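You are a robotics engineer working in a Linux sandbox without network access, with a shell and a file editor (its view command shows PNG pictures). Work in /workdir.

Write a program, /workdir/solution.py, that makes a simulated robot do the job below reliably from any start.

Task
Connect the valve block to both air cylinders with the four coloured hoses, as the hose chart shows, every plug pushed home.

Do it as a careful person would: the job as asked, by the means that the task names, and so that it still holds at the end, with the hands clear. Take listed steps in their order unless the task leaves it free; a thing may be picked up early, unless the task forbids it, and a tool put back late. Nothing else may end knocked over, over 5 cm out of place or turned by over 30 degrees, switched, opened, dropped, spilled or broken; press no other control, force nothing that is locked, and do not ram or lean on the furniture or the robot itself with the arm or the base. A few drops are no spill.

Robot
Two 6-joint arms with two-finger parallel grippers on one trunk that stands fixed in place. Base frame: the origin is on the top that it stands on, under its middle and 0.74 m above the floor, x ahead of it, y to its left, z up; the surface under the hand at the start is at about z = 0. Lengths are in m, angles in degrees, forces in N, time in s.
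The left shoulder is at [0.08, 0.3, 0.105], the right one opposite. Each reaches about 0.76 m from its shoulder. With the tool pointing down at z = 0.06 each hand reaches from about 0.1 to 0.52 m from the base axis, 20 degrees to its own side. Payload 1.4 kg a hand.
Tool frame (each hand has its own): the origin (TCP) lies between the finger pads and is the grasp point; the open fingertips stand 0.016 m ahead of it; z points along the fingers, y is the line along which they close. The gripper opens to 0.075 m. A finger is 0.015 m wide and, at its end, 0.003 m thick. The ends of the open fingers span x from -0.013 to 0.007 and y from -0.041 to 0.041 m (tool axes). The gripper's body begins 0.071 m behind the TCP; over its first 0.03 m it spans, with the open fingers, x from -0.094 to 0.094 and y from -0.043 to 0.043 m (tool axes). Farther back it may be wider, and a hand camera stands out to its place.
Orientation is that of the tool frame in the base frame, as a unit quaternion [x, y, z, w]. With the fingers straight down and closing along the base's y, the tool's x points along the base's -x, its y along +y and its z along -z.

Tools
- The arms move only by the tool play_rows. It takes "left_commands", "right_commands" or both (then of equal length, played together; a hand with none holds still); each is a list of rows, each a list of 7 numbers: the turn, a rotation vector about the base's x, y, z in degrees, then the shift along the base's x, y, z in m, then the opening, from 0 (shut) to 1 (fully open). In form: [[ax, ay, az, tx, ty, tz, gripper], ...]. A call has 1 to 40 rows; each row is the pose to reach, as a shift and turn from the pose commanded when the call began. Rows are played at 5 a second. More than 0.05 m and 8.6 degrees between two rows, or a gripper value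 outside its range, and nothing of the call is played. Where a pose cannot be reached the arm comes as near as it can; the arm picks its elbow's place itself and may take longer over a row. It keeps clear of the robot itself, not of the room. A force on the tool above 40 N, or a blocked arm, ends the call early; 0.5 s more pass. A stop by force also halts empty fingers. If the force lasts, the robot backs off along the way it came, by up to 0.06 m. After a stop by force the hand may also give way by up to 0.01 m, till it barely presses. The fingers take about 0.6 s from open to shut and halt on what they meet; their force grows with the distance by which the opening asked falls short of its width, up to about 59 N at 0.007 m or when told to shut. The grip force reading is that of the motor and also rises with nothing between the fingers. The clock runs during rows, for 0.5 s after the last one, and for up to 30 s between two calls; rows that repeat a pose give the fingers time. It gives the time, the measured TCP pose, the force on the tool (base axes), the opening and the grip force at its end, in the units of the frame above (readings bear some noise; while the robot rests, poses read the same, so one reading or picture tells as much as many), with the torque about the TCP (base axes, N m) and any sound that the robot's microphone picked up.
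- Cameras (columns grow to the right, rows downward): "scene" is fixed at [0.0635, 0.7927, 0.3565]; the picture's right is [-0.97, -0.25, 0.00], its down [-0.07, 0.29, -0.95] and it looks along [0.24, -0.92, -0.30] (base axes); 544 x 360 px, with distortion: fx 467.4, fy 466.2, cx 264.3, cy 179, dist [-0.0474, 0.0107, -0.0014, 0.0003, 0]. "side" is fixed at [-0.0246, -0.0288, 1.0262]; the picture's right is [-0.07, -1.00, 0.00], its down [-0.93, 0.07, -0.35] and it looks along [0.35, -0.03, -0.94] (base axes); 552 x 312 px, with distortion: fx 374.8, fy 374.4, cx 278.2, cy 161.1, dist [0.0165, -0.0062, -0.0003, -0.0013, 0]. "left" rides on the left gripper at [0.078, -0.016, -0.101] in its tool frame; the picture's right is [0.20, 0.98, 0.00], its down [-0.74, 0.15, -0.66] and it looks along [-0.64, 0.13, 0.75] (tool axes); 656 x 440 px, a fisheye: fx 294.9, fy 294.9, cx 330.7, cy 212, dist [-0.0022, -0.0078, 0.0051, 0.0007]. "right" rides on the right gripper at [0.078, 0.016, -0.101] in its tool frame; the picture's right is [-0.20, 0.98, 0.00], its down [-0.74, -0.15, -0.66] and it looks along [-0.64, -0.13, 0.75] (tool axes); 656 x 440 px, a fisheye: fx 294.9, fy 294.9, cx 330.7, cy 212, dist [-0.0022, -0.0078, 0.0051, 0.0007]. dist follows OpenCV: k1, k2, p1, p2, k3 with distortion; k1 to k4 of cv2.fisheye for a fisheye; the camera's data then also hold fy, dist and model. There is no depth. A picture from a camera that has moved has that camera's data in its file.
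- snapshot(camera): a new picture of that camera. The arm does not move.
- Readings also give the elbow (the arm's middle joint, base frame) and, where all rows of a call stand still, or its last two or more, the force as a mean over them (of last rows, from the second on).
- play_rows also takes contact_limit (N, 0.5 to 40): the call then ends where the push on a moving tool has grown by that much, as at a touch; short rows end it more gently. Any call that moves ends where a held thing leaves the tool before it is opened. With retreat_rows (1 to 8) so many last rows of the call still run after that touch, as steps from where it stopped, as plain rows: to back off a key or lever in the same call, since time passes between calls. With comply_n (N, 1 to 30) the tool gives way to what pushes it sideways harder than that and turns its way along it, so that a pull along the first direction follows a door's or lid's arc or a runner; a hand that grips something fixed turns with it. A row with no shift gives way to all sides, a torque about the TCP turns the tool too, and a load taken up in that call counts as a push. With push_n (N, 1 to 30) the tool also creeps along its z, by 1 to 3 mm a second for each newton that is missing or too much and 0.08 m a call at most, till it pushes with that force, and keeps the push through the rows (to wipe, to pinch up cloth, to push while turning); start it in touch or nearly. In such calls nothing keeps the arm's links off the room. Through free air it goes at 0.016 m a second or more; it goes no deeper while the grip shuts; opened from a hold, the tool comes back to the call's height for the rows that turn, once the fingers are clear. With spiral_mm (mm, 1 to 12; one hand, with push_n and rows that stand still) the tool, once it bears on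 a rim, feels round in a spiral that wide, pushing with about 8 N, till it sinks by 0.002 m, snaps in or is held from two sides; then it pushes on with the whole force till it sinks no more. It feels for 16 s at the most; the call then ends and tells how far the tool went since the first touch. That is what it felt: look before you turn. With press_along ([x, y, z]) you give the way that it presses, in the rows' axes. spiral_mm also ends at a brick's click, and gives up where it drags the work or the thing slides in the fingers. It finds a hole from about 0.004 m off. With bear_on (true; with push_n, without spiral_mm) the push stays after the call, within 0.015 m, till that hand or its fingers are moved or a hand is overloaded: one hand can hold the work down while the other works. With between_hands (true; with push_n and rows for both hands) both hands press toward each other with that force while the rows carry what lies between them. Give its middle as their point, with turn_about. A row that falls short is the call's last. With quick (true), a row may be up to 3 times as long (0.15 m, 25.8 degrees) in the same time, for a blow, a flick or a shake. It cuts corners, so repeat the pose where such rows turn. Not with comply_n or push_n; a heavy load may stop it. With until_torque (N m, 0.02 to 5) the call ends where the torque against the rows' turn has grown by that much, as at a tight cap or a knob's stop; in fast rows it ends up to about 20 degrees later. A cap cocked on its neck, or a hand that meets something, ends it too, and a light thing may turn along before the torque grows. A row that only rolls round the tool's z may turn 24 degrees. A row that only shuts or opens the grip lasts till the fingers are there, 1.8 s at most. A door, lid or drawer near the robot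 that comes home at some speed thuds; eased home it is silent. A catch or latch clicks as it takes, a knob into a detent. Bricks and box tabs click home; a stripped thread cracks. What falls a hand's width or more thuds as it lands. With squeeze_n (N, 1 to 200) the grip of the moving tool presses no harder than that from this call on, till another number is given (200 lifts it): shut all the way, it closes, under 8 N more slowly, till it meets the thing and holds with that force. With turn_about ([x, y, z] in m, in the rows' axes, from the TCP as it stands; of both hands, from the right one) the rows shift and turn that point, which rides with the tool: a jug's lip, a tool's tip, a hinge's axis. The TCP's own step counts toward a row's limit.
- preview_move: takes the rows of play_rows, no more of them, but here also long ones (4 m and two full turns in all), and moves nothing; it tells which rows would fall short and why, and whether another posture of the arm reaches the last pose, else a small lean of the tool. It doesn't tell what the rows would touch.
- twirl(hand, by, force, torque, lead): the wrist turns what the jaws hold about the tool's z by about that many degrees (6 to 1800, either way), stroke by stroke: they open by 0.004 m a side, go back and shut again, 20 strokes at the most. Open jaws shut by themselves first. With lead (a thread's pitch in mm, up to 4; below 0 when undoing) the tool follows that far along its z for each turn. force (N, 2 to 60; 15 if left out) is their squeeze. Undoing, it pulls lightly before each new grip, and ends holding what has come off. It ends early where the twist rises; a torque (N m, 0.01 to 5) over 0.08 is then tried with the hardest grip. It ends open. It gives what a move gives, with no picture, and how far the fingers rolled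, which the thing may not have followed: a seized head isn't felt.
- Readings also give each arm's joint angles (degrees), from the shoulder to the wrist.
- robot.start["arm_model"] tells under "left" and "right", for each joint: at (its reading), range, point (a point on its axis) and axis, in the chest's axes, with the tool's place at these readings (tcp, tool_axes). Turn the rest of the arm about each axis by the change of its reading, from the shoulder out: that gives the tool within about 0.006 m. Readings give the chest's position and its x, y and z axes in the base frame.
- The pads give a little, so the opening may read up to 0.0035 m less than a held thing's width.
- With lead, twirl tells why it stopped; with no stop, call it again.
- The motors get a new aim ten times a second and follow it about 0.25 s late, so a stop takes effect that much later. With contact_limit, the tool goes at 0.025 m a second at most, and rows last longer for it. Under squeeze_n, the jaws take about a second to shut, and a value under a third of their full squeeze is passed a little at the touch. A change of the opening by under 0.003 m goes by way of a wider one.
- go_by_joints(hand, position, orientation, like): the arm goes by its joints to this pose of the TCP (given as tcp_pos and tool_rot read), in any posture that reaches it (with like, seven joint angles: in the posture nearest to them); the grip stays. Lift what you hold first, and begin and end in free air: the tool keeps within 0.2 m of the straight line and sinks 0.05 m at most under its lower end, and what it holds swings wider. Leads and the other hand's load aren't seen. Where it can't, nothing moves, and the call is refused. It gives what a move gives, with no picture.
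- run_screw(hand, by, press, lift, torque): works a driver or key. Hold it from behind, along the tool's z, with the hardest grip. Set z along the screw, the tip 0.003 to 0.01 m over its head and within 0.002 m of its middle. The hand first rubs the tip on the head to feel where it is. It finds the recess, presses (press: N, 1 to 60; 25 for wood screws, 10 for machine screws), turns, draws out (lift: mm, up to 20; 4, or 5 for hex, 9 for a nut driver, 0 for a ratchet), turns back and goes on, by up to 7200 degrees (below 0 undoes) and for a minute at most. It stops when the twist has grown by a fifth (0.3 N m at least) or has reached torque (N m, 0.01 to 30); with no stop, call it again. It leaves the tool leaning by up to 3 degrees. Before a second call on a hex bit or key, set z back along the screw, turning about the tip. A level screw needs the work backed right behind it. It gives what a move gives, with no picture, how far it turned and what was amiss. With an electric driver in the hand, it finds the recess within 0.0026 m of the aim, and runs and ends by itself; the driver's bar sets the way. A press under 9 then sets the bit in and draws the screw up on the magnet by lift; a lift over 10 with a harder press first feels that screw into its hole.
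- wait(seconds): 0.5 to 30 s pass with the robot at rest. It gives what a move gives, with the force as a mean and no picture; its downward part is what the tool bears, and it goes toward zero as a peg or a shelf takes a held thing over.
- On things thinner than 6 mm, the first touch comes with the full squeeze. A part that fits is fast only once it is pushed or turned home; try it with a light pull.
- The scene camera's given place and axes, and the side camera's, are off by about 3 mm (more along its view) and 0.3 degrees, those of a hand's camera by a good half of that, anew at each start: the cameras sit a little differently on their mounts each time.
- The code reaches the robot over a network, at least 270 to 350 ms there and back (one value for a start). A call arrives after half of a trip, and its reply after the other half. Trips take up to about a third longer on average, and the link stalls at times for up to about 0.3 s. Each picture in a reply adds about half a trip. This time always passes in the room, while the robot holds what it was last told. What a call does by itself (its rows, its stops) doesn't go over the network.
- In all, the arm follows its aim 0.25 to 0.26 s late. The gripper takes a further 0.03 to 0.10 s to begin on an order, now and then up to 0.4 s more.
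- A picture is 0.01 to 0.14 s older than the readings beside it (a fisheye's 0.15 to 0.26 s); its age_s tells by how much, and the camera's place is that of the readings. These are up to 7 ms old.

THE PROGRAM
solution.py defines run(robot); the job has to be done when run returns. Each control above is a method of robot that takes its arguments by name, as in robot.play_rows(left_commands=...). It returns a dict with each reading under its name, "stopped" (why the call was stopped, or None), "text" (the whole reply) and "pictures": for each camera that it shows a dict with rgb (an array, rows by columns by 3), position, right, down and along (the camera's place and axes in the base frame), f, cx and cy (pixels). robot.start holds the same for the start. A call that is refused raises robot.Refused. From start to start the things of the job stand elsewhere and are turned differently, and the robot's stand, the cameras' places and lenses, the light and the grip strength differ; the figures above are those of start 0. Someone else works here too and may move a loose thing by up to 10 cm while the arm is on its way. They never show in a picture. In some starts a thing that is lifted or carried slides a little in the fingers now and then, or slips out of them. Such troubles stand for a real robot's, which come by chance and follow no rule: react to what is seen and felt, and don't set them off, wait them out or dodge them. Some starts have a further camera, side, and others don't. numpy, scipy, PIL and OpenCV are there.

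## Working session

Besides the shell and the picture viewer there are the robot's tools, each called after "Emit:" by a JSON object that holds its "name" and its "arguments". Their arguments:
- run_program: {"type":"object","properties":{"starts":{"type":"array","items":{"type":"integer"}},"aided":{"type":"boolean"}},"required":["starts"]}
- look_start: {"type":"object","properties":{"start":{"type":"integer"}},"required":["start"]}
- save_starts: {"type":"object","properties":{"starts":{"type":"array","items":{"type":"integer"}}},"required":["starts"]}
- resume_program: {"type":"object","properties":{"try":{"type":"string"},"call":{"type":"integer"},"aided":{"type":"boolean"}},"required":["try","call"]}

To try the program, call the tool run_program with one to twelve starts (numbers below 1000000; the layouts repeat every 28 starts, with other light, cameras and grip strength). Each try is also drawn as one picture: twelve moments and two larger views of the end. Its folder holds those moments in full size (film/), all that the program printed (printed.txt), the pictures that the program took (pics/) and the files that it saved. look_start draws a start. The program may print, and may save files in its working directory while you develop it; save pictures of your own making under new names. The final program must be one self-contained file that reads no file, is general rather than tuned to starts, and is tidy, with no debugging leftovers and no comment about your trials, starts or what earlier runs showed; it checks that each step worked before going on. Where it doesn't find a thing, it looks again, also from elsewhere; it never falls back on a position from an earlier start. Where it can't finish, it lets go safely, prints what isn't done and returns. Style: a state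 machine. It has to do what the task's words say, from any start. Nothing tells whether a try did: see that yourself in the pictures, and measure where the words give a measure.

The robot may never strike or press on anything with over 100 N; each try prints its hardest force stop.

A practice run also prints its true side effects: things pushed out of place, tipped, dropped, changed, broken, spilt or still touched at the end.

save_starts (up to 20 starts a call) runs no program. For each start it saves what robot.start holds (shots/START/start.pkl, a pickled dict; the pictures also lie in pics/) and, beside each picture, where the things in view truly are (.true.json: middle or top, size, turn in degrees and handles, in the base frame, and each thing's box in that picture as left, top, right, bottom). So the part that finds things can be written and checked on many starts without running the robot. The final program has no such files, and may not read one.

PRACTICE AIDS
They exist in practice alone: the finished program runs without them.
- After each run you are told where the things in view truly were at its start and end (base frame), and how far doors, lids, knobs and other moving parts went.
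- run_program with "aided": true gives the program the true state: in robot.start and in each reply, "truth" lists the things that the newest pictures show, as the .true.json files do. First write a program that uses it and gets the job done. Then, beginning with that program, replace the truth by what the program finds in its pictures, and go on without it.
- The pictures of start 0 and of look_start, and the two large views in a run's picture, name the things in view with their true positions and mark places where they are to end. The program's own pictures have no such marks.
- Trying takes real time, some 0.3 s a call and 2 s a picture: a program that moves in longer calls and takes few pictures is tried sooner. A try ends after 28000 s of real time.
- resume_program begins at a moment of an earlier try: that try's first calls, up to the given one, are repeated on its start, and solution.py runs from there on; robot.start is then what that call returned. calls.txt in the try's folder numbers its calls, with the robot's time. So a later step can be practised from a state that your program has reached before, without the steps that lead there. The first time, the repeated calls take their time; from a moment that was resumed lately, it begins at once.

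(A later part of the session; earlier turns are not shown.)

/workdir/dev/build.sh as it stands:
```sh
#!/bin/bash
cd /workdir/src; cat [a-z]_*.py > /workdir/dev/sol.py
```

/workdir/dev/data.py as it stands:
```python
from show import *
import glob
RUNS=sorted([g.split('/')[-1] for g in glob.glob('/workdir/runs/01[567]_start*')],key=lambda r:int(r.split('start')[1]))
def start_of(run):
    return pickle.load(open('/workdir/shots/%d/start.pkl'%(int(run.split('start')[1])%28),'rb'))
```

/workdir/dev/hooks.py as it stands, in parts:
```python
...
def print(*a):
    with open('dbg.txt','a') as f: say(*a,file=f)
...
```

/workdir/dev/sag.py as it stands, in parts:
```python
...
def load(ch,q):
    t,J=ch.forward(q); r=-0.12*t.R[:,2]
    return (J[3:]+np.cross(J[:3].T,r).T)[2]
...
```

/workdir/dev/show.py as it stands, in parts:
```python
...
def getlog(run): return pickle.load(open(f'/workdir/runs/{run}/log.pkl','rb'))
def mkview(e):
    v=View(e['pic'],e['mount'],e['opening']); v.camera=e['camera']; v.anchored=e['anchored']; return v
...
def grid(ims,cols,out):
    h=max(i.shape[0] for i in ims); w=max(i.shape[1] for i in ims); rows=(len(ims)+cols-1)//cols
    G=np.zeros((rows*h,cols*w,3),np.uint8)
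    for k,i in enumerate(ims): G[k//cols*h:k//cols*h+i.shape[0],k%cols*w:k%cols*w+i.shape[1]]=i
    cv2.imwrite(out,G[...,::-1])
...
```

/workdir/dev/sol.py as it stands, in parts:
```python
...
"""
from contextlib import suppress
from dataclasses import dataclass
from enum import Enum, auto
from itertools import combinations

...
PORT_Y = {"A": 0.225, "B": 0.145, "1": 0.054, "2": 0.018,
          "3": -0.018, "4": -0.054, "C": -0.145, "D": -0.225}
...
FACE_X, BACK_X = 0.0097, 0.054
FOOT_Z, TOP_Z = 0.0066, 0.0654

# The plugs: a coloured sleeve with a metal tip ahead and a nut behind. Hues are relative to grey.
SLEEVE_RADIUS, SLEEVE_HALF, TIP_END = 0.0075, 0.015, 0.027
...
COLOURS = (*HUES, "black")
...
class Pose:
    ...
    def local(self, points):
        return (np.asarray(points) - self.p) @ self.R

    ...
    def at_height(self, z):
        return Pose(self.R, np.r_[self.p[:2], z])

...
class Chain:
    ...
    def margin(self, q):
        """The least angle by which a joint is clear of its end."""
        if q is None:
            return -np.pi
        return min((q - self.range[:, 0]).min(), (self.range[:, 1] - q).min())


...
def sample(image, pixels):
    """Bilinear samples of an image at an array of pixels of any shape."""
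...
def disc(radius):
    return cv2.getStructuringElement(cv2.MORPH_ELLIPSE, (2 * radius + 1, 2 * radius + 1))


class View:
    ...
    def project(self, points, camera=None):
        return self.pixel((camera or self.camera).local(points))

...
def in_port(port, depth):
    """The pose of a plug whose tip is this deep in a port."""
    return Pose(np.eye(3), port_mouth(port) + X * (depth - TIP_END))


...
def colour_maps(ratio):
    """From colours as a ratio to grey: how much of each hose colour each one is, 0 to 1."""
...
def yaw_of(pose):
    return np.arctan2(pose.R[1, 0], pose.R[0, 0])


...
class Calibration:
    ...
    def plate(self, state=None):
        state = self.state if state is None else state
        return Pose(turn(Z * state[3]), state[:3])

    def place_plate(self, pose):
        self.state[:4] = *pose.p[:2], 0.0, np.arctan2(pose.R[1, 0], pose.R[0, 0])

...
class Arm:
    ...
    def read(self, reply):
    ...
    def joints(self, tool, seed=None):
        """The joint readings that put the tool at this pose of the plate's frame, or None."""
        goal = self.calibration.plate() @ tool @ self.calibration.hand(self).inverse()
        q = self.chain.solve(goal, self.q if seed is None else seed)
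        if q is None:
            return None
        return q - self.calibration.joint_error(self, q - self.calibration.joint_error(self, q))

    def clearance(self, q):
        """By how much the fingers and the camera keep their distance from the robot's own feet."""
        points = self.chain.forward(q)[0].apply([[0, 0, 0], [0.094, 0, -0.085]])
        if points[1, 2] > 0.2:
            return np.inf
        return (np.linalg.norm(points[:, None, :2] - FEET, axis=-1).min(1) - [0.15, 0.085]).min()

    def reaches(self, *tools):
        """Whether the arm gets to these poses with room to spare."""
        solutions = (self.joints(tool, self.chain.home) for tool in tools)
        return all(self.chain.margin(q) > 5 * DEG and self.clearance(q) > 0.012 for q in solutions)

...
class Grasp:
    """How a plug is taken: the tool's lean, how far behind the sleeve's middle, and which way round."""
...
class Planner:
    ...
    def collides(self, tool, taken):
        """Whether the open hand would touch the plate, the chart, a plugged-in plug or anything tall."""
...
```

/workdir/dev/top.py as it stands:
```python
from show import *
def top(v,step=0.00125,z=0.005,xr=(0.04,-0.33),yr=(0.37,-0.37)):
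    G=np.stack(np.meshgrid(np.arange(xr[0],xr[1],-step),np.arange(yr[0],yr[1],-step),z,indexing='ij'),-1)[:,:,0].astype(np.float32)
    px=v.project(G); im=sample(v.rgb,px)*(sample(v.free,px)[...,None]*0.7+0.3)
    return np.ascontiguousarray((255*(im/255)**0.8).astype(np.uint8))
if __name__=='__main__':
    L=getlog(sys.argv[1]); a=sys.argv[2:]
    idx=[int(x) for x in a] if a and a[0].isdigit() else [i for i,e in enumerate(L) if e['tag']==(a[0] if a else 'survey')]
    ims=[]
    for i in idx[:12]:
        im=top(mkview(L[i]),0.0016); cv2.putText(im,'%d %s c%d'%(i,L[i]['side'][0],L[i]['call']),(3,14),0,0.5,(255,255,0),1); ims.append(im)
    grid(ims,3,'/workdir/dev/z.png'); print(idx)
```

```bash
cd /workdir && cat src/d_plug.py; cat dev/lg.py; cat dev/offplan.py
```

```text
# ---------------------------------------------------------------- plugs

def table_colour(view):
    """The colour that the bare table has, or would have, at each pixel."""
    small = cv2.resize(np.log(view.rgb + 6), None, fx=0.25, fy=0.25, interpolation=cv2.INTER_AREA)
    pixels = np.dstack(np.indices(small.shape[:2])[::-1]) * 4 + 1.5
    rays = view.ray(pixels) @ view.camera.R.T
    distance = view.camera.p[2] / np.maximum(-rays[..., 2], 1e-3)
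    table = view.is_free(pixels) & (view.camera.p[0] + rays[..., 0] * distance < -0.003) & (distance < 0.8)
    usual = np.median(small[table] if table.sum() > 50 else small[view.is_free(pixels)], 0)
    grey = table & (np.ptp(small - usual, axis=-1) < 0.15)
    bare = grey
    for _ in range(3):
        weight = bare.astype(np.float32)
        colour = cv2.GaussianBlur(small * weight[..., None], (0, 0), 5) + 1e-3 * usual
        colour /= cv2.GaussianBlur(weight, (0, 0), 5)[..., None] + 1e-3
        bare = grey & ((small - colour).mean(-1) > -0.1)
    return np.exp(cv2.resize(colour, tuple(view.size.tolist())))


def colour_maps(ratio):
    """From colours as a ratio to grey: how much of each hose colour each one is, 0 to 1."""
    level = ratio.mean(-1)
    tint = ratio / level[..., None] - 1
    strength = np.linalg.norm(tint, axis=-1) + 1e-6
    maps = {}
    for name, hue in HUES.items():
        along = tint @ unit(np.float32(hue))
        maps[name] = np.clip(along / np.linalg.norm(hue), 0, 1) * np.clip((along / strength - 0.8) / 0.1, 0, 1)
    maps["black"] = np.clip(-np.log(level) - 0.15, 0, 1.3) * np.clip((0.27 - strength) / 0.1, 0, 1)
    return {name: values.astype(np.float32) for name, values in maps.items()}


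def bridged(maps, colour):
    """A colour's map, filled in where a hose of another colour crosses in front."""
    others = np.max([maps[other] for other in COLOURS if other != colour], 0) > 0.3
    closed = cv2.morphologyEx(maps[colour], cv2.MORPH_CLOSE, disc(7))
    return np.where(cv2.dilate(np.uint8(others), disc(2)) > 0, closed, maps[colour])


def plug_pose(centre, yaw, pitch=0.0):
    """A plug's frame: the origin in the middle of its sleeve, x toward its tip."""
    return Pose(turn(Z * yaw) @ turn(-Y * pitch), centre)


def yaw_of(pose):
    return np.arctan2(pose.R[1, 0], pose.R[0, 0])


# Per point of a sleeve's outline: its place along the axis (-1 to 1) and its angle round it.
OUTLINE = np.array([(t, a) for t in np.linspace(-0.8, 0.8, 7) for a in (0, 180)]
                   + [(1, a) for a in (35, 55, 75, 105, 125, 145)] + [(-1, a) for a in (25, 40, 140, 155)])


def sleeve_outline(centres, axes, eye):
    """For sleeves seen from the eye: points on their outlines, and the way out at each."""
    along, angle = OUTLINE[:, :1], OUTLINE[:, 1:] * DEG
    centres, axes = centres[..., None, :], axes[..., None, :]
    to_eye = unit(eye - centres)
    facing = (axes * to_eye).sum(-1, keepdims=True) + 1e-6
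    side = unit(np.cross(axes, to_eye))
    bulge = -np.sign(along * facing) * unit(to_eye - facing * axes)
    points = centres + SLEEVE_HALF * along * axes + SLEEVE_RADIUS * (np.cos(angle) * side + np.sin(angle) * bulge)
    outward = np.cos(angle) * np.abs(facing) * side + np.sin(angle) * along * unit(axes - facing * to_eye)
    return points, unit(outward)


class Plug:
    def __init__(self, colour, pose, score):
        self.colour, self.pose, self.score = colour, pose, score
        self.place, self.yaw = pose.p, yaw_of(pose)
        self.sharpness = 0.0


class Table:
    """What one view shows of the plugs and hoses on the table."""

    STEP = 0.002
    GRID = np.stack(np.meshgrid(np.arange(-0.45, 0.0, STEP), np.arange(-0.55, 0.55, STEP), SLEEVE_RADIUS,
                                indexing="ij"), -1)[:, :, 0].astype(np.float32)

    def __init__(self, view, seated):
        self.view = view
        maps = colour_maps((view.rgb + 6) / table_colour(view))
        self.maps = {colour: bridged(maps, colour) for colour in COLOURS}
        covered = np.zeros(view.free.shape, np.uint8)
        corners = np.array([[x, y, z] for x in (-0.032, 0.002) for y in (-0.009, 0.009) for z in (-0.009, 0.009)])
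        for port in seated:
            view.fill_hull(covered, port_mouth(port) + corners, view.camera)
        self.open = view.free * (1 - covered)

    def amount(self, colour, points):
        """How much of the colour shows at each point, and whether the point is in view."""
        pixels = self.view.project(points)
        seen = sample(self.open, pixels) > 0.5
        return sample(self.maps[colour], pixels) * seen, seen

    def sleeve_score(self, colour, centres, axes):
        """How well sleeves at these places are filled with the colour, and stand out by it."""
        points, outward = sleeve_outline(centres, axes, self.view.camera.p)
        inside, seen = self.amount(colour, points - 0.002 * outward)
        outside, seen_outside = self.amount(colour, points + 0.002 * outward)
        core = self.amount(colour, points - 0.0055 * outward)[0]
        contrast = np.where(seen & seen_outside, np.minimum(inside - outside, 0.55), -0.2) / 0.55
        return contrast.mean(-1) * np.minimum(core / 0.75, 1).mean(-1) ** 2

    def hose_score(self, colour, centres, axes):
        """How surely hoses leave these sleeves at their rear ends."""
        back, aside = np.meshgrid(np.linspace(0.029, 0.05, 6), np.linspace(-0.1, 0.1, 5), indexing="ij")
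        way = aside[..., None] * np.cross(Z, axes)[..., None, None, :] - axes[..., None, None, :]
        amount, seen = self.amount(colour, centres[..., None, None, :] + back[..., None] * way - 0.001 * Z)
        return np.where(seen.mean(-1) > 0.7, np.minimum(amount.max(-1) / 0.6, 1), 0.5).mean(-1)

    def fit(self, colour, pose):
        view, prior = self.view, pose
        info = np.diag(np.r_[2 * DEG, 2 * DEG, 4 * DEG, 0.002, 0.002, 0.0007] ** -2.0)
        for reach in (0.002, 0.0015):
            points, outward = sleeve_outline(pose.p, pose.R[:, 0], view.camera.p)
            slopes = view.slopes(points, view.camera)
            out = np.einsum("nkj,nj->nk", slopes, outward)
            reach = max(1.5, reach * np.linalg.norm(out, axis=1).mean())
            offsets = np.linspace(-reach, reach, 25)
            line = view.project(points)[:, None] + offsets[:, None] * unit(out)[:, None]
            strength = sample(self.maps[colour], line - unit(out)[:, None]) \
                - sample(self.maps[colour], line + unit(out)[:, None])
            offset, weight = best_edges(strength * (sample(self.open, line) > 0.5), offsets, 0.1)
            along = np.einsum("nk,nkj->nj", unit(out), slopes)
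            J = np.c_[np.cross(points - pose.p, along), along]
            pose = pose.moved(robust_step(J, offset, weight, info, pose.step_from(prior), reach, 0.8)[0])
        return plug_pose(np.r_[pose.p[:2], SLEEVE_RADIUS], yaw_of(pose))

    def sharpness(self, points):
        """How well each point is seen: 0 if hidden or too far off, else more the nearer it is."""
        to_eye = self.view.camera.p - points
        distance = np.linalg.norm(to_eye, axis=-1)
        seen = (sample(self.open, self.view.project(points)) > 0.5) & (to_eye[..., 2] > 0.42 * distance)
        return (seen * np.maximum(0.46 - distance, 0)).astype(np.float32)

    def sleeve_colour(self, colour, held):
        """How much of the colour shows on the rear half of a sleeve whose pose is in the camera's frame."""
        return sample(self.maps[colour], self.view.pixel(held.apply(np.outer(np.linspace(-0.004, 0.004, 5), X)))).mean()

    def depth_in_port(self, colour, port):
        """How deep a plug of this colour sits in a port, by its sleeve's front rim, or None if there is none."""
        step, mouth = 0.0002, port_mouth(port)
        up = unit((self.view.camera.p - mouth) * [0, 1, 1])
        ring = np.array([turn(X * angle * DEG) @ up for angle in (-36, -18, 0, 18, 36)]) * SLEEVE_RADIUS
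        xs = np.arange(-0.04, 0.006, step)
        amount = sample(self.maps[colour], self.view.project(mouth + ring + xs[:, None, None] * X)).mean(1)
        rims = range(110, len(xs) - 12)
        k = max(rims, key=lambda k: amount[k - 12:k].mean() - amount[k:k + 12].mean() + 0.3 * amount[k - 110:k].mean())
        self.stats = amount[k - 110:k].mean(), amount[k - 12:k].mean() - amount[k:k + 12].mean()
        return xs[k] + HOME_DEPTH if amount[k - 110:k].mean() > 0.45 else None

    def plugs(self):
        pixels, seen = self.view.project(self.GRID), self.sharpness(self.GRID) > 0
        found = []
        for colour in COLOURS:
            flat = sample(self.maps[colour], pixels) * seen
            thick = cv2.GaussianBlur(flat, (0, 0), 2.2)
            peaks = (thick > 0.5) & (thick >= cv2.dilate(thick, disc(3))) & (cv2.blur(flat, (27, 27)) < 0.45)
            plugs = [self.plug_at(colour, centre) for centre in self.GRID[peaks][np.argsort(-thick[peaks])[:30]]]
            for plug in sorted(filter(None, plugs), key=lambda p: -p.score):
                if all(np.linalg.norm(plug.place - p.place) > 0.013 for p in found if p.colour == colour):
                    found.append(plug)
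        return found

    def plug_at(self, colour, centre):
        yaw = 0.0
        for turns, shift in ((np.arange(30) * 12, 0.009), (np.linspace(-9, 9, 7), 0.003)):
            yaws, ahead, aside = np.meshgrid(yaw + turns * DEG, np.linspace(-1, 1, 7), np.linspace(-0.3, 0.3, 3))
            axes = np.c_[np.cos(yaws.ravel()), np.sin(yaws.ravel()), np.zeros(yaws.size)]
            centres = centre + shift * (ahead.reshape(-1, 1) * axes + aside.reshape(-1, 1) * np.cross(Z, axes))
            scores = self.sleeve_score(colour, centres, axes) * (2 + self.hose_score(colour, centres, axes)) / 3
            centre, yaw, score = centres[scores.argmax()], yaws.ravel()[scores.argmax()], scores.max()
            if score < 0.25:
                return None
        return Plug(colour, self.fit(colour, plug_pose(centre, yaw)), score) if score > 0.35 else None


class PlugModel:
    """Edge model of a plug seen from close behind. Its pose is in the camera's frame."""

    # The colour channels in which each sleeve is darkest.
    DARKEST = {"red": (0, 0.5, 0.5), "yellow": (0, 0, 1), "blue": (1, 0, 0), "black": (0.45, 0.45, 0.1)}
    # Arcs of the sleeve's two rims, the nut and the hose: x, radius, angles, 1 if bright outside.
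    ARCS = ((-0.0143, 0.0068, (-40, -27, -15, 195, 207, 220), 1),
            (0.0147, 0.0071, range(42, 140, 12), 1),
            (-0.0143, 0.0051, range(30, 151, 24), -1),
            (-0.02, 0.002, range(10, 171, 40), 1))

    def __init__(self, colour, view, pose):
        self.mix, self.view, self.prior = self.DARKEST[colour], view, pose
        self.visible = (1 - view.fingers).astype(np.float32)

    def outline(self, pose):
        """Points on the plug's edges, with the way along each edge and toward its bright side."""
        axis = pose.R[:, 0]
        side = unit(np.cross(pose.p, axis))
        near = np.cross(side, axis)
        edges = [(x * axis + sign * 0.0072 * side, axis, sign * side)
                 for x in (-0.0125, -0.0105, -0.0085) for sign in (-1, 1)]
        for x, radius, angles, bright in self.ARCS:
            for angle in np.radians(angles):
                out = np.cos(angle) * side + np.sin(angle) * near
                edges.append((x * axis + radius * out, np.cross(axis, out), bright * out))
        points, along, bright = (np.array(column) for column in zip(*edges))
        return points + pose.p, along, bright

    def likely_poses(self):
        """The ways in which the plug may have slid and pitched that best suit the picture."""
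        prior, across = self.prior, self.prior.R[:, 1]
        points, along, bright = self.outline(prior)
        normals = self.view.edges(points, along, bright, IDENTITY)[1]
        gradient = self.view.gradient(1.2, self.mix) * self.visible[..., None]
        shifts, guesses = np.linspace(-0.009, 0.009, 31)[:, None] * unit(np.cross(across, prior.p)), []
        for pitch in np.arange(-24, 25, 3) * DEG:
            turned = (points - prior.p) @ turn(across * pitch).T + prior.p
            found = sample(gradient, self.view.pixel(turned + shifts[:, None]))
            score = np.clip((found * normals).sum(-1), -0.04, 0.08).sum(1)
            guesses.append((score.max(), prior.moved(np.r_[across * pitch, shifts[score.argmax()]])))
        return [pose for _, pose in sorted(guesses, key=lambda guess: -guess[0])[:3]]

    def refine(self, pose, info):
        for reach in (4, 3, 2):
            points, along, bright = self.outline(pose)
            pixels, normals = self.view.edges(points, along, bright, IDENTITY)
            offset, weight = seek_edges(self.view.gradient(0.7, self.mix), pixels, normals, reach, 0.025)
            seen = sample(self.visible, pixels) > 0.5
            shift = np.einsum("nk,nkj->nj", normals, self.view.slopes(points, IDENTITY))
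            J = np.c_[np.cross(points - pose.p, shift), shift]
            step, _, residual = robust_step(J, offset, weight * seen, info, pose.step_from(self.prior), reach, 1.0)
            pose = pose.moved(step)
        return (weight * (np.abs(residual) < 1))[seen].sum() / max(seen.sum(), 24), pose

    def fit(self, turns, shifts):
        """The share of edges found, and the pose; turns and shifts are its spread in its own axes."""
        axes = np.kron(np.eye(2), self.prior.R)
        info = axes @ np.diag(np.r_[np.radians(turns), shifts] ** -2.0) @ axes.T
        return max((self.refine(pose, info) for pose in [self.prior] + self.likely_poses()), key=lambda fit: fit[0])
# compact log: one line per errand, routine values left out
import sys,re
def show(run,full=False,lo=0,hi=999):
    lines=[]; cur=None; plugs=''
    for l in open(f'/workdir/runs/{run}/dbg.txt'):
        l=re.sub(r'\s+',' ',l.strip()).replace(', ',',').replace('mm','')
        if l.startswith('look'): continue
        if l.startswith('LOOK'):
            w=l.split()
            if int(w[3])>50 and float(w[4])>0.6: continue
            l='NOANCHOR %s %s %s'%(w[1],w[3],w[4])
        if l.startswith('PLUGS'): plugs=l; continue
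        if l.startswith('DO'):
            cur=[re.sub(r' cpu.*| t \d+','',l[3:]).replace('call ','c').replace('look ','L').replace('.0,',',').replace('.0]',']')]; lines.append(cur)
            if full>1: cur[0]=plugs+'\n'+cur[0]
            continue
        if cur is None: cur=['start']; lines.append(cur)
        n=[float(x) for x in re.findall(r'-?\d+\.?\d*',l)]
        if not full:
            if l.startswith('hover (') or l.startswith('pull cam') or l.startswith('grip 13'): continue
            if l.startswith('down') and max(map(abs,n))<2: continue
            if l.startswith('held ') and 'back' not in l and n[0]>0.55 and max(map(abs,n[1:4]))<3 and max(map(abs,n[4:]))<1.5: continue
            if l.startswith('first fit') and n[0]>0.55 and abs(n[1]-2.8)<3 and abs(n[4])<3: continue
            if l.startswith('tip') and n[0]>5 and not any('tip' in c for c in cur): continue
            if l.startswith('push 14') and 'True' in l: continue
            if l.startswith('pull ') and n[0]>7.5: continue
            if l.startswith('colour') and n[0]>0.6 and n[0]<1.4: continue
            if l.startswith('port') and 'None' not in l and n[-2]>0.6 and abs(n[-1]-13.3)<0.75: continue
        if l.startswith('##'): l=l[:75]
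        cur.append(l)
    print('==',run)
    for c in lines[lo:hi][:40]: print('; '.join(c if len(c)<34 else c[:26]+['...']+c[-7:])[:1500])
if __name__=='__main__':
    a=sys.argv[1:]; full=sum(x=='-f' for x in a); r=[x for x in a if ':' in x]; lo,hi=map(int,r[0].split(':')) if r else (0,999)
    for run in a:
        if 'start' in run: show(run.split('/')[-1],full,lo,hi)
# offline: planner on the logged survey views
from data import *
import types
S=pickle.load(open('set.pkl','rb'))
for k in map(int,sys.argv[1:]):
    L=[e for e in S if int(e['run'].split('start')[1])%28==k and e['tag'] in('survey','find')]
    robot=types.SimpleNamespace(start=start_of(L[0]['run']),n=0); job=Job(robot); job.read_chart(); job.calibration.place_plate(L[-1]['plate'])
    t=time.time()
    for e in L: job.survey.add(Table(mkview(e),{}))
    t1=time.time(); e=job.planner.choose()
    say(k,round((t1-t)/len(L),2),round(time.time()-t1,1),len(job.loose_plugs()),e.arm.side,pl(e.plug),e.grasp,e.port or mm(e.spot.p), int((job.survey.tall*job.survey.tall_seen).sum()))
```

```bash
cd /workdir && ls runs | tail -8; python3 dev/lg.py 025_start4 -f -f 0:12; cat dev/data.py; cat dev/show.py
```

```text
023_start0
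024_start0
025_start0
025_start11
025_start16
025_start2
025_start4
025_start6
== 025_start4
PLUGS red(-140,-90,12|0.84) red(-123,-168,10|0.95) blu(-65,140,-11|0.96) blu(-78,61,-9|0.98) yel(-196,222,11|0.93) yel(-172,145,11|0.98) bla(-96,-9,13|0.90) bla(-74,-87,13|0.92)
left bla(-74,-87,13|0.92) 20/4/0 -> C c31 L12; hover ([-74.8,-87.5,7.5] 14.60 0.78); down [0.1,-0.1,-0.1]; grip 13.2; colour 1.25; first fit 0.89 [1.7,0.1,10.5] -0.5; held 0.89 [-0.5,-0.1,-0.1,-0.0,-0.1,0.7]; held 0.89 [-0.5,-0.1,-0.1,-0.1,-0.2,0.9]; tip [7.2,0.3,-0.6]; push 14 16.9 True; pull 10.7; port C 0.99 13.2
PLUGS C red(-140,-90,12|0.84) red(-123,-168,10|0.95) blu(-65,141,-11|0.97) blu(-77,61,-10|0.80) yel(-196,222,11|0.93) yel(-174,145,18|0.88) bla(-93,-10,48|0.66)
left bla(-93,-10,48|0.66) 20/4/0 -> 4 c58 L19; hover ([-94.7,-8.1,7.5] 31.32 0.84); down [0.4,1.4,-0.4]; grip 13.4; colour 1.30; first fit 0.90 [1.6,0.2,10.2] -0.7; held 0.91 [-0.2,-0.0,-0.0,-0.1,-0.1,0.8]; held 1.00 [0.1,0.0,0.0,-0.1,-0.2,0.9]; tip [6.5,0.1,-0.3]; push 14 16.0 True; pull 9.5; port 4 0.93 13.2
PLUGS C4 red(-140,-90,12|0.84) red(-123,-168,10|0.95) blu(-64,139,-10|0.86) blu(-78,60,-7|0.81) yel(-197,224,14|0.90) yel(-175,144,11|0.98)
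left blu(-78,60,-7|0.81) 20/4/0 -> 2 c84 L26; hover ([-75.1,59.8,7.5] -9.66 0.99); down [-0.0,0.6,-0.5]; grip 13.5; colour 0.98; first fit 0.79 [2.6,-0.2,9.8] -0.6; held 0.92 [0.1,-0.0,0.0,0.0,-0.1,0.3]; held 0.81 [0.2,0.0,0.0,-0.0,-0.1,0.5]; tip [6.4,-0.0,-0.2]; push 14 15.7 True; pull 8.8; port 2 0.98 13.2
PLUGS C42 red(-140,-90,12|0.84) red(-123,-168,10|0.95) blu(-64,143,-3|0.95) yel(-197,224,14|0.90) yel(-175,144,11|0.98)
left blu(-64,143,-3|0.95) 20/4/0 -> ([-130,230],0) c109 L33; hover ([-61.7,142.4,7.5] -5.22 1.00); down [-0.3,0.1,-0.6]; grip 13.5; NOANCHOR 40 58 0.45
PLUGS C42 red(-140,-89,11|0.88) red(-119,-167,11|0.95) blu(-135,227,51|1.00) yel(-196,223,14|0.94) yel(-158,121,2|0.97)
left red(-140,-89,11|0.88) 20/4/0 -> B c145 L46; hover ([-136.0,-89.4,7.5] 12.31 0.87); down [0.4,-0.1,0.6]; grip 13.9; colour 0.94; first fit 0.93 [2.8,0.4,10.5] -0.2; held 0.96 [-0.1,-0.0,-0.0,-0.0,-0.1,0.8]; held 1.00 [0.0,-0.0,0.0,-0.2,-0.3,1.2]; tip [0.6,2.0,0.4]; tip [9.2,0.3,-1.1]; push 14 17.4 True; pull 10.1; port B 0.98 12.8
PLUGS C42B red(-153,-133,-87|0.98) blu(-135,227,51|1.00) yel(-195,221,12|0.92) yel(-154,120,2|0.96)
left red(-153,-133,-87|0.98) 20/4/0 -> 1 c178 L56; hover ([-154.0,-138.1,7.5] -86.72 0.94); down [0.6,-0.4,0.9]; grip 13.4; colour 0.94; first fit 0.93 [2.1,0.6,10.8] -1.4; held 1.00 [-0.3,-0.1,-0.0,-0.1,-0.0,0.5]; held 1.00 [0.1,0.0,0.0,-0.1,-0.1,0.6]; tip [8.8,0.7,-1.3]; push 14 18.6 True; pull 12.4; port 1 0.97 13.4
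PLUGS C42B1 blu(-135,227,51|1.00) yel(-195,221,12|0.92) yel(-154,120,2|0.96)
left blu(-135,227,51|1.00) 10/-8/0 -> ([-110,190],0) c206 L63; hover ([-134.1,224.1,7.5] 48.30 0.97); down [-0.3,-0.1,-0.4]; grip 13.7
PLUGS C42B1 blu(-105,189,34|0.92) yel(-195,221,12|0.89) yel(-153,119,6|0.96)
left blu(-105,189,34|0.92) 10/-8/0 -> ([-130,230],0) c224 L68; hover ([-103.7,189.3,7.5] 31.75 0.97); down [-0.4,1.0,1.5]; grip 13.5; NOANCHOR 75 71 0.52
PLUGS C42B1 blu(-127,230,47|0.99) yel(-196,225,18|0.96) yel(-153,122,2|0.98)
left blu(-127,230,47|0.99) 10/-8/0 -> ([-250,250],0) c261 L81; hover ([-128.3,226.6,7.5] 44.86 0.99); down [0.6,0.2,-0.6]; grip 13.2
PLUGS C42B1 blu(-227,232,-132|0.71) yel(-190,224,37|0.89) yel(-148,158,42|0.97)
left blu(-227,232,-132|0.71) 8/0/1 -> ([-250,270],-40) c279 L86; hover ([-212.7,239.7,7.5] 18.65 0.72); EXC hover OutOfReach
PLUGS C42B1 blu(-212,239,18|0.72) yel(-187,223,41|0.96) yel(-148,157,40|1.00)
left blu(-212,239,18|0.72) 20/4/0 -> ([-130,220],0) c282 L87; hover ([-212.2,239.5,7.5] 17.09 0.73); down [-0.2,-1.1,-0.2]; grip 13.6
PLUGS C42B1 blu(-134,218,7|0.58) yel(-190,223,39|0.94) yel(-140,158,46|0.87)
left blu(-134,218,7|0.58) 20/4/0 -> ([-90,220],0) c300 L92; hover ([-135.7,218.8,7.5] -8.01 0.72); down [0.2,-0.9,-1.1]; grip 13.6; NOANCHOR 99 54 0.49; NOANCHOR 101 111 0.6
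from show import *
import glob
RUNS=sorted([g.split('/')[-1] for g in glob.glob('/workdir/runs/01[567]_start*')],key=lambda r:int(r.split('start')[1]))
def start_of(run):
    return pickle.load(open('/workdir/shots/%d/start.pkl'%(int(run.split('start')[1])%28),'rb'))
import sys; sys.path.insert(0,'/workdir/dev')
from hooks import *
print=say

def getlog(run): return pickle.load(open(f'/workdir/runs/{run}/log.pkl','rb'))
def mkview(e):
    v=View(e['pic'],e['mount'],e['opening']); v.camera=e['camera']; v.anchored=e['anchored']; return v
def overlay(v,s=2,cam=None,gam=0.7):
    im=(255*(v.rgb/255)**gam).astype(np.uint8); im=cv2.resize(im,None,fx=s,fy=s,interpolation=cv2.INTER_CUBIC)
    i,px,n=Plate().visible(v,cam or v.camera)
    for p in px: cv2.circle(im,tuple(((p+0.5)*s-0.5).round().astype(int)),1,(0,255,0),-1)
    return im
def grid(ims,cols,out):
    h=max(i.shape[0] for i in ims); w=max(i.shape[1] for i in ims); rows=(len(ims)+cols-1)//cols
    G=np.zeros((rows*h,cols*w,3),np.uint8)
    for k,i in enumerate(ims): G[k//cols*h:k//cols*h+i.shape[0],k%cols*w:k%cols*w+i.shape[1]]=i
    cv2.imwrite(out,G[...,::-1])
if __name__=='__main__':
    L=getlog(sys.argv[1]); idx=[int(a) for a in sys.argv[2:]] or range(len(L))
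    grid([overlay(mkview(L[i]),1) for i in idx],2 if len(idx)<=4 else 3,'/workdir/dev/z.png')
```

```bash
cd /workdir/dev && cat > r1.py <<'E'
from data import *
import types
for run in sys.argv[1:]:
    L=getlog(run)
    robot=types.SimpleNamespace(start=start_of(run),n=0); job=Job(robot); job.calibration.place_plate(L[-1]['plate'])
    P=job.calibration.plate(); say(run,'plate',mm(P.p),dg(yaw_of(P)))
    for side,arm in job.arms.items():
        if side=='left': say('range',dg(arm.chain.range).tolist())
        for port in 'ABD':
            for lean in (8,15,20,26):
                tool=Grasp(lean).tool(in_port(port,HOME_DEPTH)); out=[]
                for t in (tool,tool.at_height(0.11)):
                    q=arm.joints(t,arm.chain.home)
                    out.append(None if q is None else (dg(q).round().astype(int).tolist(),round(np.degrees(arm.chain.margin(q))),round(arm.clearance(q),3)))
                say(side[0],port,lean,job.planner.collides(tool,[]),out)
E
python3 r1.py 025_start4
```

```text
025_start4 plate [429.3  -2.5   0. ] -45.97
range [[-148.0, 173.0], [-88.0, 118.0], [2.0, 175.0], [-88.0, 88.0], [2.0, 178.0], [-118.0, 118.0]]
l A 8 True [None, None]
l A 15 False [None, None]
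l A 20 False [([14, 64, 23, 75, 79, -31], 13, np.float64(0.355)), None]
l A 26 False [([12, 51, 48, 58, 76, -31], 30, np.float64(0.353)), None]
l B 8 True [None, None]
l B 15 False [([22, 51, 46, 68, 84, -23], 20, np.float64(0.313)), None]
l B 20 False [([22, 45, 58, 58, 82, -23], 30, np.float64(0.31)), ([22, 48, 38, 75, 82, -23], 13, np.float64(0.308))]
l B 26 False [([21, 38, 70, 47, 79, -23], 41, np.float64(0.306)), ([21, 39, 55, 61, 79, -23], 27, np.float64(0.305))]
l D 8 True [([66, 60, 30, 82, 93, 19], 6, np.float64(0.098)), None]
l D 15 False [([66, 47, 54, 64, 95, 20], 24, np.float64(0.098)), ([66, 53, 28, 84, 95, 20], 4, np.float64(0.098))]
l D 20 False [([67, 41, 65, 54, 97, 20], 33, np.float64(0.098)), ([67, 43, 47, 70, 97, 20], 18, np.float64(0.098))]
l D 26 False [([68, 35, 76, 44, 99, 20], 44, np.float64(0.096)), ([68, 35, 62, 58, 99, 20], 30, np.float64(0.095))]
r A 8 True [None, None]
r A 15 False [None, None]
r A 20 False [None, None]
r A 26 False [None, None]
r B 8 True [None, None]
r B 15 False [None, None]
r B 20 False [None, None]
r B 26 False [None, None]
r D 8 True [([34, -3, 124, 57, 98, 80], 31, np.float64(0.1)), ([34, -5, 111, 72, 98, 80], 16, np.float64(0.1))]
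r D 15 False [([38, -3, 124, 57, 105, 84], 31, np.float64(0.1)), ([38, -6, 112, 72, 105, 84], 16, np.float64(0.1))]
r D 20 False [([42, -3, 124, 58, 110, 88], 30, np.float64(0.1)), ([42, -6, 112, 73, 110, 88], 15, np.float64(0.099))]
r D 26 False [([46, -3, 124, 59, 116, 92], 26, np.float64(0.096)), ([46, -5, 112, 74, 116, 92], 14, np.float64(0.095))]
```

```bash
cd /workdir/dev && ls ../shots/4 ../shots/4/pics; python3 - <<'E'
import json,glob
t=json.load(open(glob.glob('/workdir/shots/4/**/*side*.true.json',recursive=True)[0] if glob.glob('/workdir/shots/4/**/*side*.true.json',recursive=True) else glob.glob('/workdir/shots/4/**/*scene*.true.json',recursive=True)[0]))
print(json.dumps(t)[:2500])
E
cat lay.py | head -30
```

```text
../shots/4:
pics
start.pkl

../shots/4/pics:
000_left.json
000_left.png
000_left.true.json
000_right.json
000_right.png
000_right.true.json
000_scene.json
000_scene.png
000_scene.true.json
000_side.json
000_side.png
000_side.true.json
{"time_s": 0.0, "things": [{"name": "yellow air hose", "centre": [0.345, 0.31, 0.004], "corners": [[0.316, 0.36, 0.002], [0.284, 0.309, 0.002], [0.395, 0.235, 0.008], [0.435, 0.305, 0.007]], "top_z": 0.008, "box": [298, 188, 354, 232]}, {"name": "yellow hose plug", "centre": [0.457, 0.293, 0.008], "size": [0.015, 0.015, 0.042], "yaw": -120.0, "tilt": 90, "foot_top_z": [0.0, 0.015], "box": [309, 230, 325, 245]}, {"name": "yellow hose plug", "centre": [0.417, 0.223, 0.008], "size": [0.015, 0.015, 0.042], "yaw": -120.0, "tilt": 89, "foot_top_z": [0.0, 0.016], "box": [282, 210, 299, 224]}, {"name": "blue air hose", "centre": [0.397, 0.204, 0.003], "corners": [[0.343, 0.238, 0.002], [0.412, 0.116, 0.007], [0.476, 0.163, 0.007], [0.381, 0.263, 0.002]], "top_z": 0.007, "box": [248, 196, 312, 232]}, {"name": "blue hose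 plug", "centre": [0.491, 0.142, 0.008], "size": [0.015, 0.015, 0.042], "yaw": -144.0, "tilt": 90, "foot_top_z": [0.0, 0.015], "box": [236, 230, 258, 239]}, {"name": "blue hose plug", "centre": [0.426, 0.095, 0.008], "size": [0.015, 0.015, 0.042], "yaw": -144.0, "tilt": 90, "foot_top_z": [0.0, 0.015], "box": [227, 205, 248, 214]}, {"name": "black air hose", "centre": [0.252, 0.079, 0.003], "corners": [[0.214, 0.128, 0.002], [0.189, 0.083, 0.002], [0.302, 0.005, 0.007], [0.342, 0.074, 0.007]], "top_z": 0.007, "box": [222, 150, 276, 184]}, {"name": "black hose plug", "centre": [0.364, 0.062, 0.008], "size": [0.015, 0.015, 0.042], "yaw": -120.0, "tilt": 90, "foot_top_z": [0.0, 0.015], "box": [226, 182, 242, 194]}, {"name": "black hose plug", "centre": [0.324, -0.008, 0.008], "size": [0.015, 0.015, 0.042], "yaw": -120.0, "tilt": 90, "foot_top_z": [0.0, 0.015], "box": [206, 168, 222, 178]}, {"name": "red air hose", "centre": [0.167, 0.058, 0.005], "corners": [[0.14, 0.111, 0.006], [0.107, 0.061, 0.002], [0.213, -0.019, 0.007], [0.256, 0.048, 0.007]], "top_z": 0.007, "box": [227, 132, 277, 161]}, {"name": "red hose plug", "centre": [0.277, 0.034, 0.007], "size": [0.015, 0.015, 0.042], "yaw": -122.0, "tilt": 90, "foot_top_z": [-0.001, 0.016], "box": [228, 159, 244, 169]}, {"name": "red hose plug", "centre": [0.234, -0.032, 0.007], "size": [0.015, 0.015, 0.042], "yaw": -123.0, "tilt": 90, "foot_top_z": [-0.001, 0.016], "box": [211, 146, 227, 155]}, {"name": "small yellow cylinder", "centre": [0.566, 0.403, 0.035], "size": [0.056, 0.056, 0.07], "yaw": -141.0, "tilt": 0, "foot_top_z": [0.0, 0.07], "box": [340, 266, 380, 314]}, {"name": "small yellow cylinder",
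from top import *
S=pickle.load(open('set.pkl','rb')); ims={}
for e in S:
    k=int(e['run'].split('start')[1])%28
    if e['tag']=='survey' and e['anchored']:
        v=mkview(e); st=0.0021
        G=np.stack(np.meshgrid(np.arange(0.02,-0.37,-st),np.arange(0.36,-0.36,-st),0.004,indexing='ij'),-1)[:,:,0].astype(np.float32)
        px=v.project(G); w=sample(v.free,px)/np.linalg.norm(G-v.camera.p,axis=-1)**8
        im=sample((v.rgb+6)/table_colour(v),px)*170
        a=ims.setdefault(k,[0,1e-9]); a[0]=a[0]+im*w[...,None]; a[1]=a[1]+w
out=[]
for k in sorted(ims):
    im=np.ascontiguousarray(np.clip(ims[k][0]/ims[k][1][...,None],0,255).astype(np.uint8))
    for y in PORT_Y.values(): cv2.circle(im,(int((0.36-y)/st),int(0.02/st)),2,(0,160,0),-1)
    cv2.putText(im,str(k),(3,175),0,0.6,(0,0,0),2); im[-1]=0; im[:,-1]=0; out.append(im)
grid(out,4,'z.png')
```

```bash
cd /workdir/dev && cat > r2.py <<'E'
from data import *
import types
S=pickle.load(open('set.pkl','rb')); plates={}
for e in S: plates[int(e['run'].split('start')[1])%28]=(e['plate'],e['run'])
for k in sorted(plates):
    robot=types.SimpleNamespace(start=start_of(plates[k][1]),n=0); job=Job(robot); job.calibration.place_plate(plates[k][0])
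    P=job.calibration.plate(); out=[]
    for port in PORT_Y:
        s=''
        for side,arm in job.arms.items():
            ok=[l for l in (15,20,26,32) if arm.reaches(Grasp(l).tool(in_port(port,HOME_DEPTH)),Grasp(l).tool(in_port(port,HOME_DEPTH)).at_height(0.11))]
            s+=(side[0]+str(len(ok)) if ok else '')
        out.append(port+':'+s)
    say(k,mm(P.p)[:2].round(),dg(yaw_of(P)).round(),*out)
E
python3 r2.py
```

```text
0 [458. -96.] -1.0 A:l4 B:l4r2 1:l2r4 2:l1r4 3:r4 4:r4 C:r4 D:r4
1 [388.   8.] -0.0 A:l4 B:l4 1:l4r3 2:l4r4 3:l4r4 4:l4r4 C:r4 D:r4
2 [414.  -3.] -2.0 A:l4 B:l4 1:l4r3 2:l4r4 3:l4r4 4:l3r4 C:r4 D:r4
3 [393.   7.] 0.0 A:l4 B:l4 1:l4r3 2:l4r4 3:l4r4 4:l4r4 C:r4 D:r4
4 [430.   1.] -46.0 A:l1 B:l3 1:l4 2:l4 3:l4 4:l4 C:l4r4 D:l4r4
5 [402.  12.] 1.0 A:l4 B:l4 1:l4r3 2:l4r4 3:l4r4 4:l4r4 C:r4 D:r4
6 [405.  13.] 1.0 A:l4 B:l4 1:l4r3 2:l4r4 3:l4r4 4:l3r4 C:r4 D:r4
7 [402.  12.] 0.0 A:l4 B:l4 1:l4r3 2:l4r4 3:l4r4 4:l4r4 C:r4 D:r4
8 [404.  16.] 1.0 A:l4 B:l4 1:l4r3 2:l4r4 3:l4r4 4:l4r4 C:r4 D:r4
9 [401.  16.] 1.0 A:l4 B:l4 1:l4r3 2:l4r4 3:l4r4 4:l4r4 C:r4 D:r4
10 [440.   7.] -45.0 A:l1 B:l3 1:l4 2:l4 3:l4 4:l4 C:l4r4 D:l3r4
11 [394.   6.] 0.0 A:l4 B:l4 1:l4r3 2:l4r4 3:l4r4 4:l4r4 C:r4 D:r4
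12 [401. 109.] -1.0 A:l4 B:l4 1:l4 2:l4 3:l4r2 4:l4r3 C:l4r4 D:l1r4
13 [406.  17.] 1.0 A:l4 B:l4 1:l4r2 2:l4r4 3:l4r4 4:l4r4 C:r4 D:r4
14 [452. -97.] -2.0 A:l4 B:l4r2 1:l2r4 2:l1r4 3:r4 4:r4 C:r4 D:r4
15 [390.   6.] -1.0 A:l4 B:l4 1:l4r3 2:l4r4 3:l4r4 4:l4r4 C:r4 D:r4
16 [398. -33.] 1.0 A:l4 B:l4r1 1:l4r4 2:l4r4 3:l3r4 4:l2r4 C:r4 D:r4
17 [408. 113.] 1.0 A:l4 B:l4 1:l4 2:l4 3:l4r2 4:l4r3 C:l4r4 D:l1r4
18 [404. -40.] 0.0 A:l4 B:l4r1 1:l4r4 2:l4r4 3:l3r4 4:l2r4 C:r4 D:r4
19 [397.   1.] -2.0 A:l4 B:l4 1:l4r3 2:l4r4 3:l4r4 4:l3r4 C:r4 D:r4
20 [410.  20.] 1.0 A:l4 B:l4 1:l4r2 2:l4r4 3:l4r4 4:l4r4 C:r4 D:r4
21 [401.  16.] 1.0 A:l4 B:l4 1:l4r3 2:l4r4 3:l4r4 4:l4r4 C:r4 D:r4
22 [416. -86.] 0.0 A:l4 B:l4r3 1:l4r4 2:l2r4 3:l1r4 4:r4 C:r4 D:r4
23 [410.   7.] -1.0 A:l4 B:l4 1:l4r3 2:l4r4 3:l4r4 4:l3r4 C:r4 D:r4
24 [404.  13.] -0.0 A:l4 B:l4 1:l4r3 2:l4r4 3:l4r4 4:l4r4 C:r4 D:r4
25 [396.  11.] -0.0 A:l4 B:l4 1:l4r3 2:l4r4 3:l4r4 4:l4r4 C:r4 D:r4
26 [390.  -0.] -2.0 A:l4 B:l4 1:l4r3 2:l4r4 3:l4r4 4:l4r4 C:r4 D:r4
27 [415.   5.] -1.0 A:l4 B:l4 1:l4r2 2:l4r4 3:l4r4 4:l3r4 C:r4 D:r4
```

```bash
cd /workdir/dev && cat > c1.py <<'E'
from data import *
ims=[]
for run in sorted(glob.glob('/workdir/runs/025_start*')):
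    L=getlog(run.split('/')[-1])
    for e in L:
        if e['tag']=='read_chart':
            ims.append(e['pic']['rgb']); say(run,e['side'],e['anchored'],mm(e['camera'].p),[ (t['name'],mm(e['plate'].local(np.array(t['centre']))).tolist(),t.get('size'),t.get('yaw'),t.get('tilt')) for t in e['truth'] if 'chart' in t['name']])
grid(ims,3,'z.png')
E
python3 c1.py
```

```text
/workdir/runs/025_start0 right True [-174.    16.9  180.2] []
/workdir/runs/025_start11 right True [-173.9   16.9  179.7] []
/workdir/runs/025_start16 right True [-175.1   17.3  179.9] []
/workdir/runs/025_start2 right True [-173.9   13.9  182.4] []
/workdir/runs/025_start4 right True [-175.8 -167.8  179.2] [('hose chart', [168.8, 47.3, 133.4], [0.42, 0.193, 0.265], -134.0, 0)]
/workdir/runs/025_start6 right True [-173.7   14.1  178.1] []
```

View /workdir/dev/z.png

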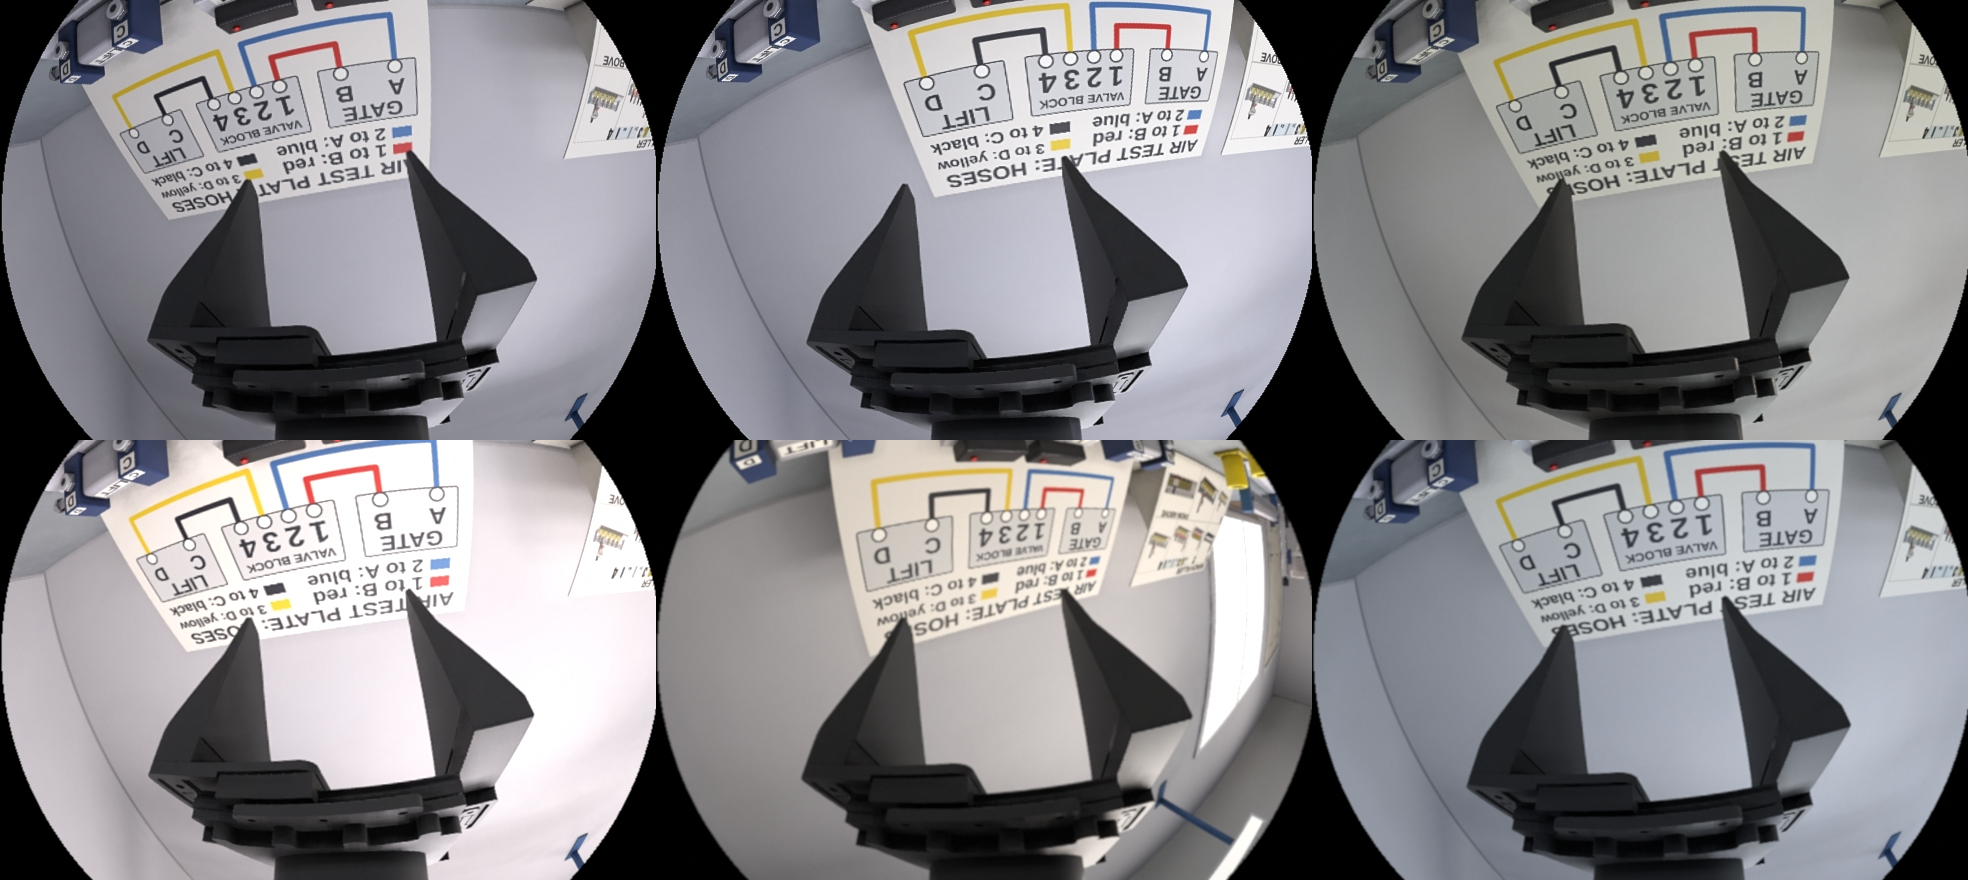

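```bash
cd /workdir && cp -r src bak/src_025 && cat > src/dd_chart.py.tmp <<'E'
E
rm src/dd_chart.py.tmp; python3 - <<'E'
import re
p='/workdir/src/d_plug.py'; s=open(p).read()
s+='''

# ---------------------------------------------------------------- the hose chart

def chart_readings(colours, step):
    """The colours of any eight lines, grouped as the ports are, that a scan across the chart crosses."""
    runs, place = [], 0.0
    for colour, run in groupby(colours):
        width = step * len(list(run))
        if colour and 0.003 < width < 0.016:
            runs.append((place + width / 2, colour))
        place += width
    for k in range(len(runs) - 7):
        places, found = zip(*runs[k:k + 8])
        gaps = np.diff(places)
        if sorted(found[2:6]) == sorted(found[:2] + found[6:]) == sorted(COLOURS) \\
                and gaps[2:5].max() < min(1.5 * gaps[2:5].min(), gaps[[0, 1, 5, 6]].min()):
            yield found


def read_hose_chart(view):
    """The two ports of each colour, or None. The chart draws the ports in the plate's order, a line from each."""
    paper = cv2.GaussianBlur(cv2.morphologyEx(view.rgb, cv2.MORPH_CLOSE, disc(9)), (0, 0), 4)
    maps = colour_maps((view.rgb + 6) / (paper + 6))
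    inks = np.dstack([np.full_like(view.free, 0.45)] + [maps[colour] * view.free for colour in COLOURS])
    step, names, votes = 0.001, np.array(["", *COLOURS]), Counter()
    aside, up = np.meshgrid(np.arange(0.35, -0.35, -step), np.arange(0.05, 0.24, 0.002))
    for slope in np.linspace(-0.1, 0.1, 7):
        pixels = view.project(np.dstack([np.full_like(up, CHART_X), aside, up + slope * aside]))
        for scan in names[sample(inks, pixels).argmax(-1)].tolist():
            votes.update(chart_readings(scan, step))
    for found, count in votes.most_common(1):
        if count >= 5 and count > 0.9 * sum(votes.values()):
            return {colour: [port for port, ink in zip(PORT_Y, found) if ink == colour] for colour in COLOURS}
    return None
'''
open(p,'w').write(s)
p='/workdir/src/a_geom.py'; s=open(p).read()
s=s.replace("from contextlib","from collections import Counter\nfrom contextlib").replace("import combinations","import combinations, groupby")
s=s.replace("FOOT_Z, TOP_Z = 0.0066, 0.0654\n","FOOT_Z, TOP_Z = 0.0066, 0.0654\nCHART_X = 0.15\n")
open(p,'w').write(s)
E
bash dev/build.sh; cd dev; cat > c2.py <<'E'
from data import *
import sol
mc=Counter.most_common
def spy(s,n=None): say('   votes',mc(s,3)); return mc(s,n)
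Counter.most_common=spy
for run in sorted(sum([glob.glob('/workdir/runs/%s_start*'%a) for a in sys.argv[1:]],[])):
    L=getlog(run.split('/')[-1])
    for e in L:
        if e['tag']=='read_chart':
            t=time.time(); say(run[-12:],read_hose_chart(mkview(e)),round(time.time()-t,2))
E
python3 c2.py 025
```

```text
   votes [(('blue', 'red', 'red', 'blue', 'yellow', 'black', 'black', 'yellow'), 34)]
s/025_start0 {'red': ['B', '1'], 'yellow': ['3', 'D'], 'blue': ['A', '2'], 'black': ['4', 'C']} 0.31
   votes [(('blue', 'red', 'red', 'blue', 'yellow', 'black', 'black', 'yellow'), 37)]
/025_start11 {'red': ['B', '1'], 'yellow': ['3', 'D'], 'blue': ['A', '2'], 'black': ['4', 'C']} 0.27
   votes [(('blue', 'red', 'red', 'blue', 'yellow', 'black', 'black', 'yellow'), 35)]
/025_start16 {'red': ['B', '1'], 'yellow': ['3', 'D'], 'blue': ['A', '2'], 'black': ['4', 'C']} 0.28
   votes [(('blue', 'red', 'red', 'blue', 'yellow', 'black', 'black', 'yellow'), 39)]
s/025_start2 {'red': ['B', '1'], 'yellow': ['3', 'D'], 'blue': ['A', '2'], 'black': ['4', 'C']} 0.3
   votes []
s/025_start4 None 0.28
   votes [(('blue', 'red', 'red', 'blue', 'yellow', 'black', 'black', 'yellow'), 33)]
s/025_start6 {'red': ['B', '1'], 'yellow': ['3', 'D'], 'blue': ['A', '2'], 'black': ['4', 'C']} 0.28
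```

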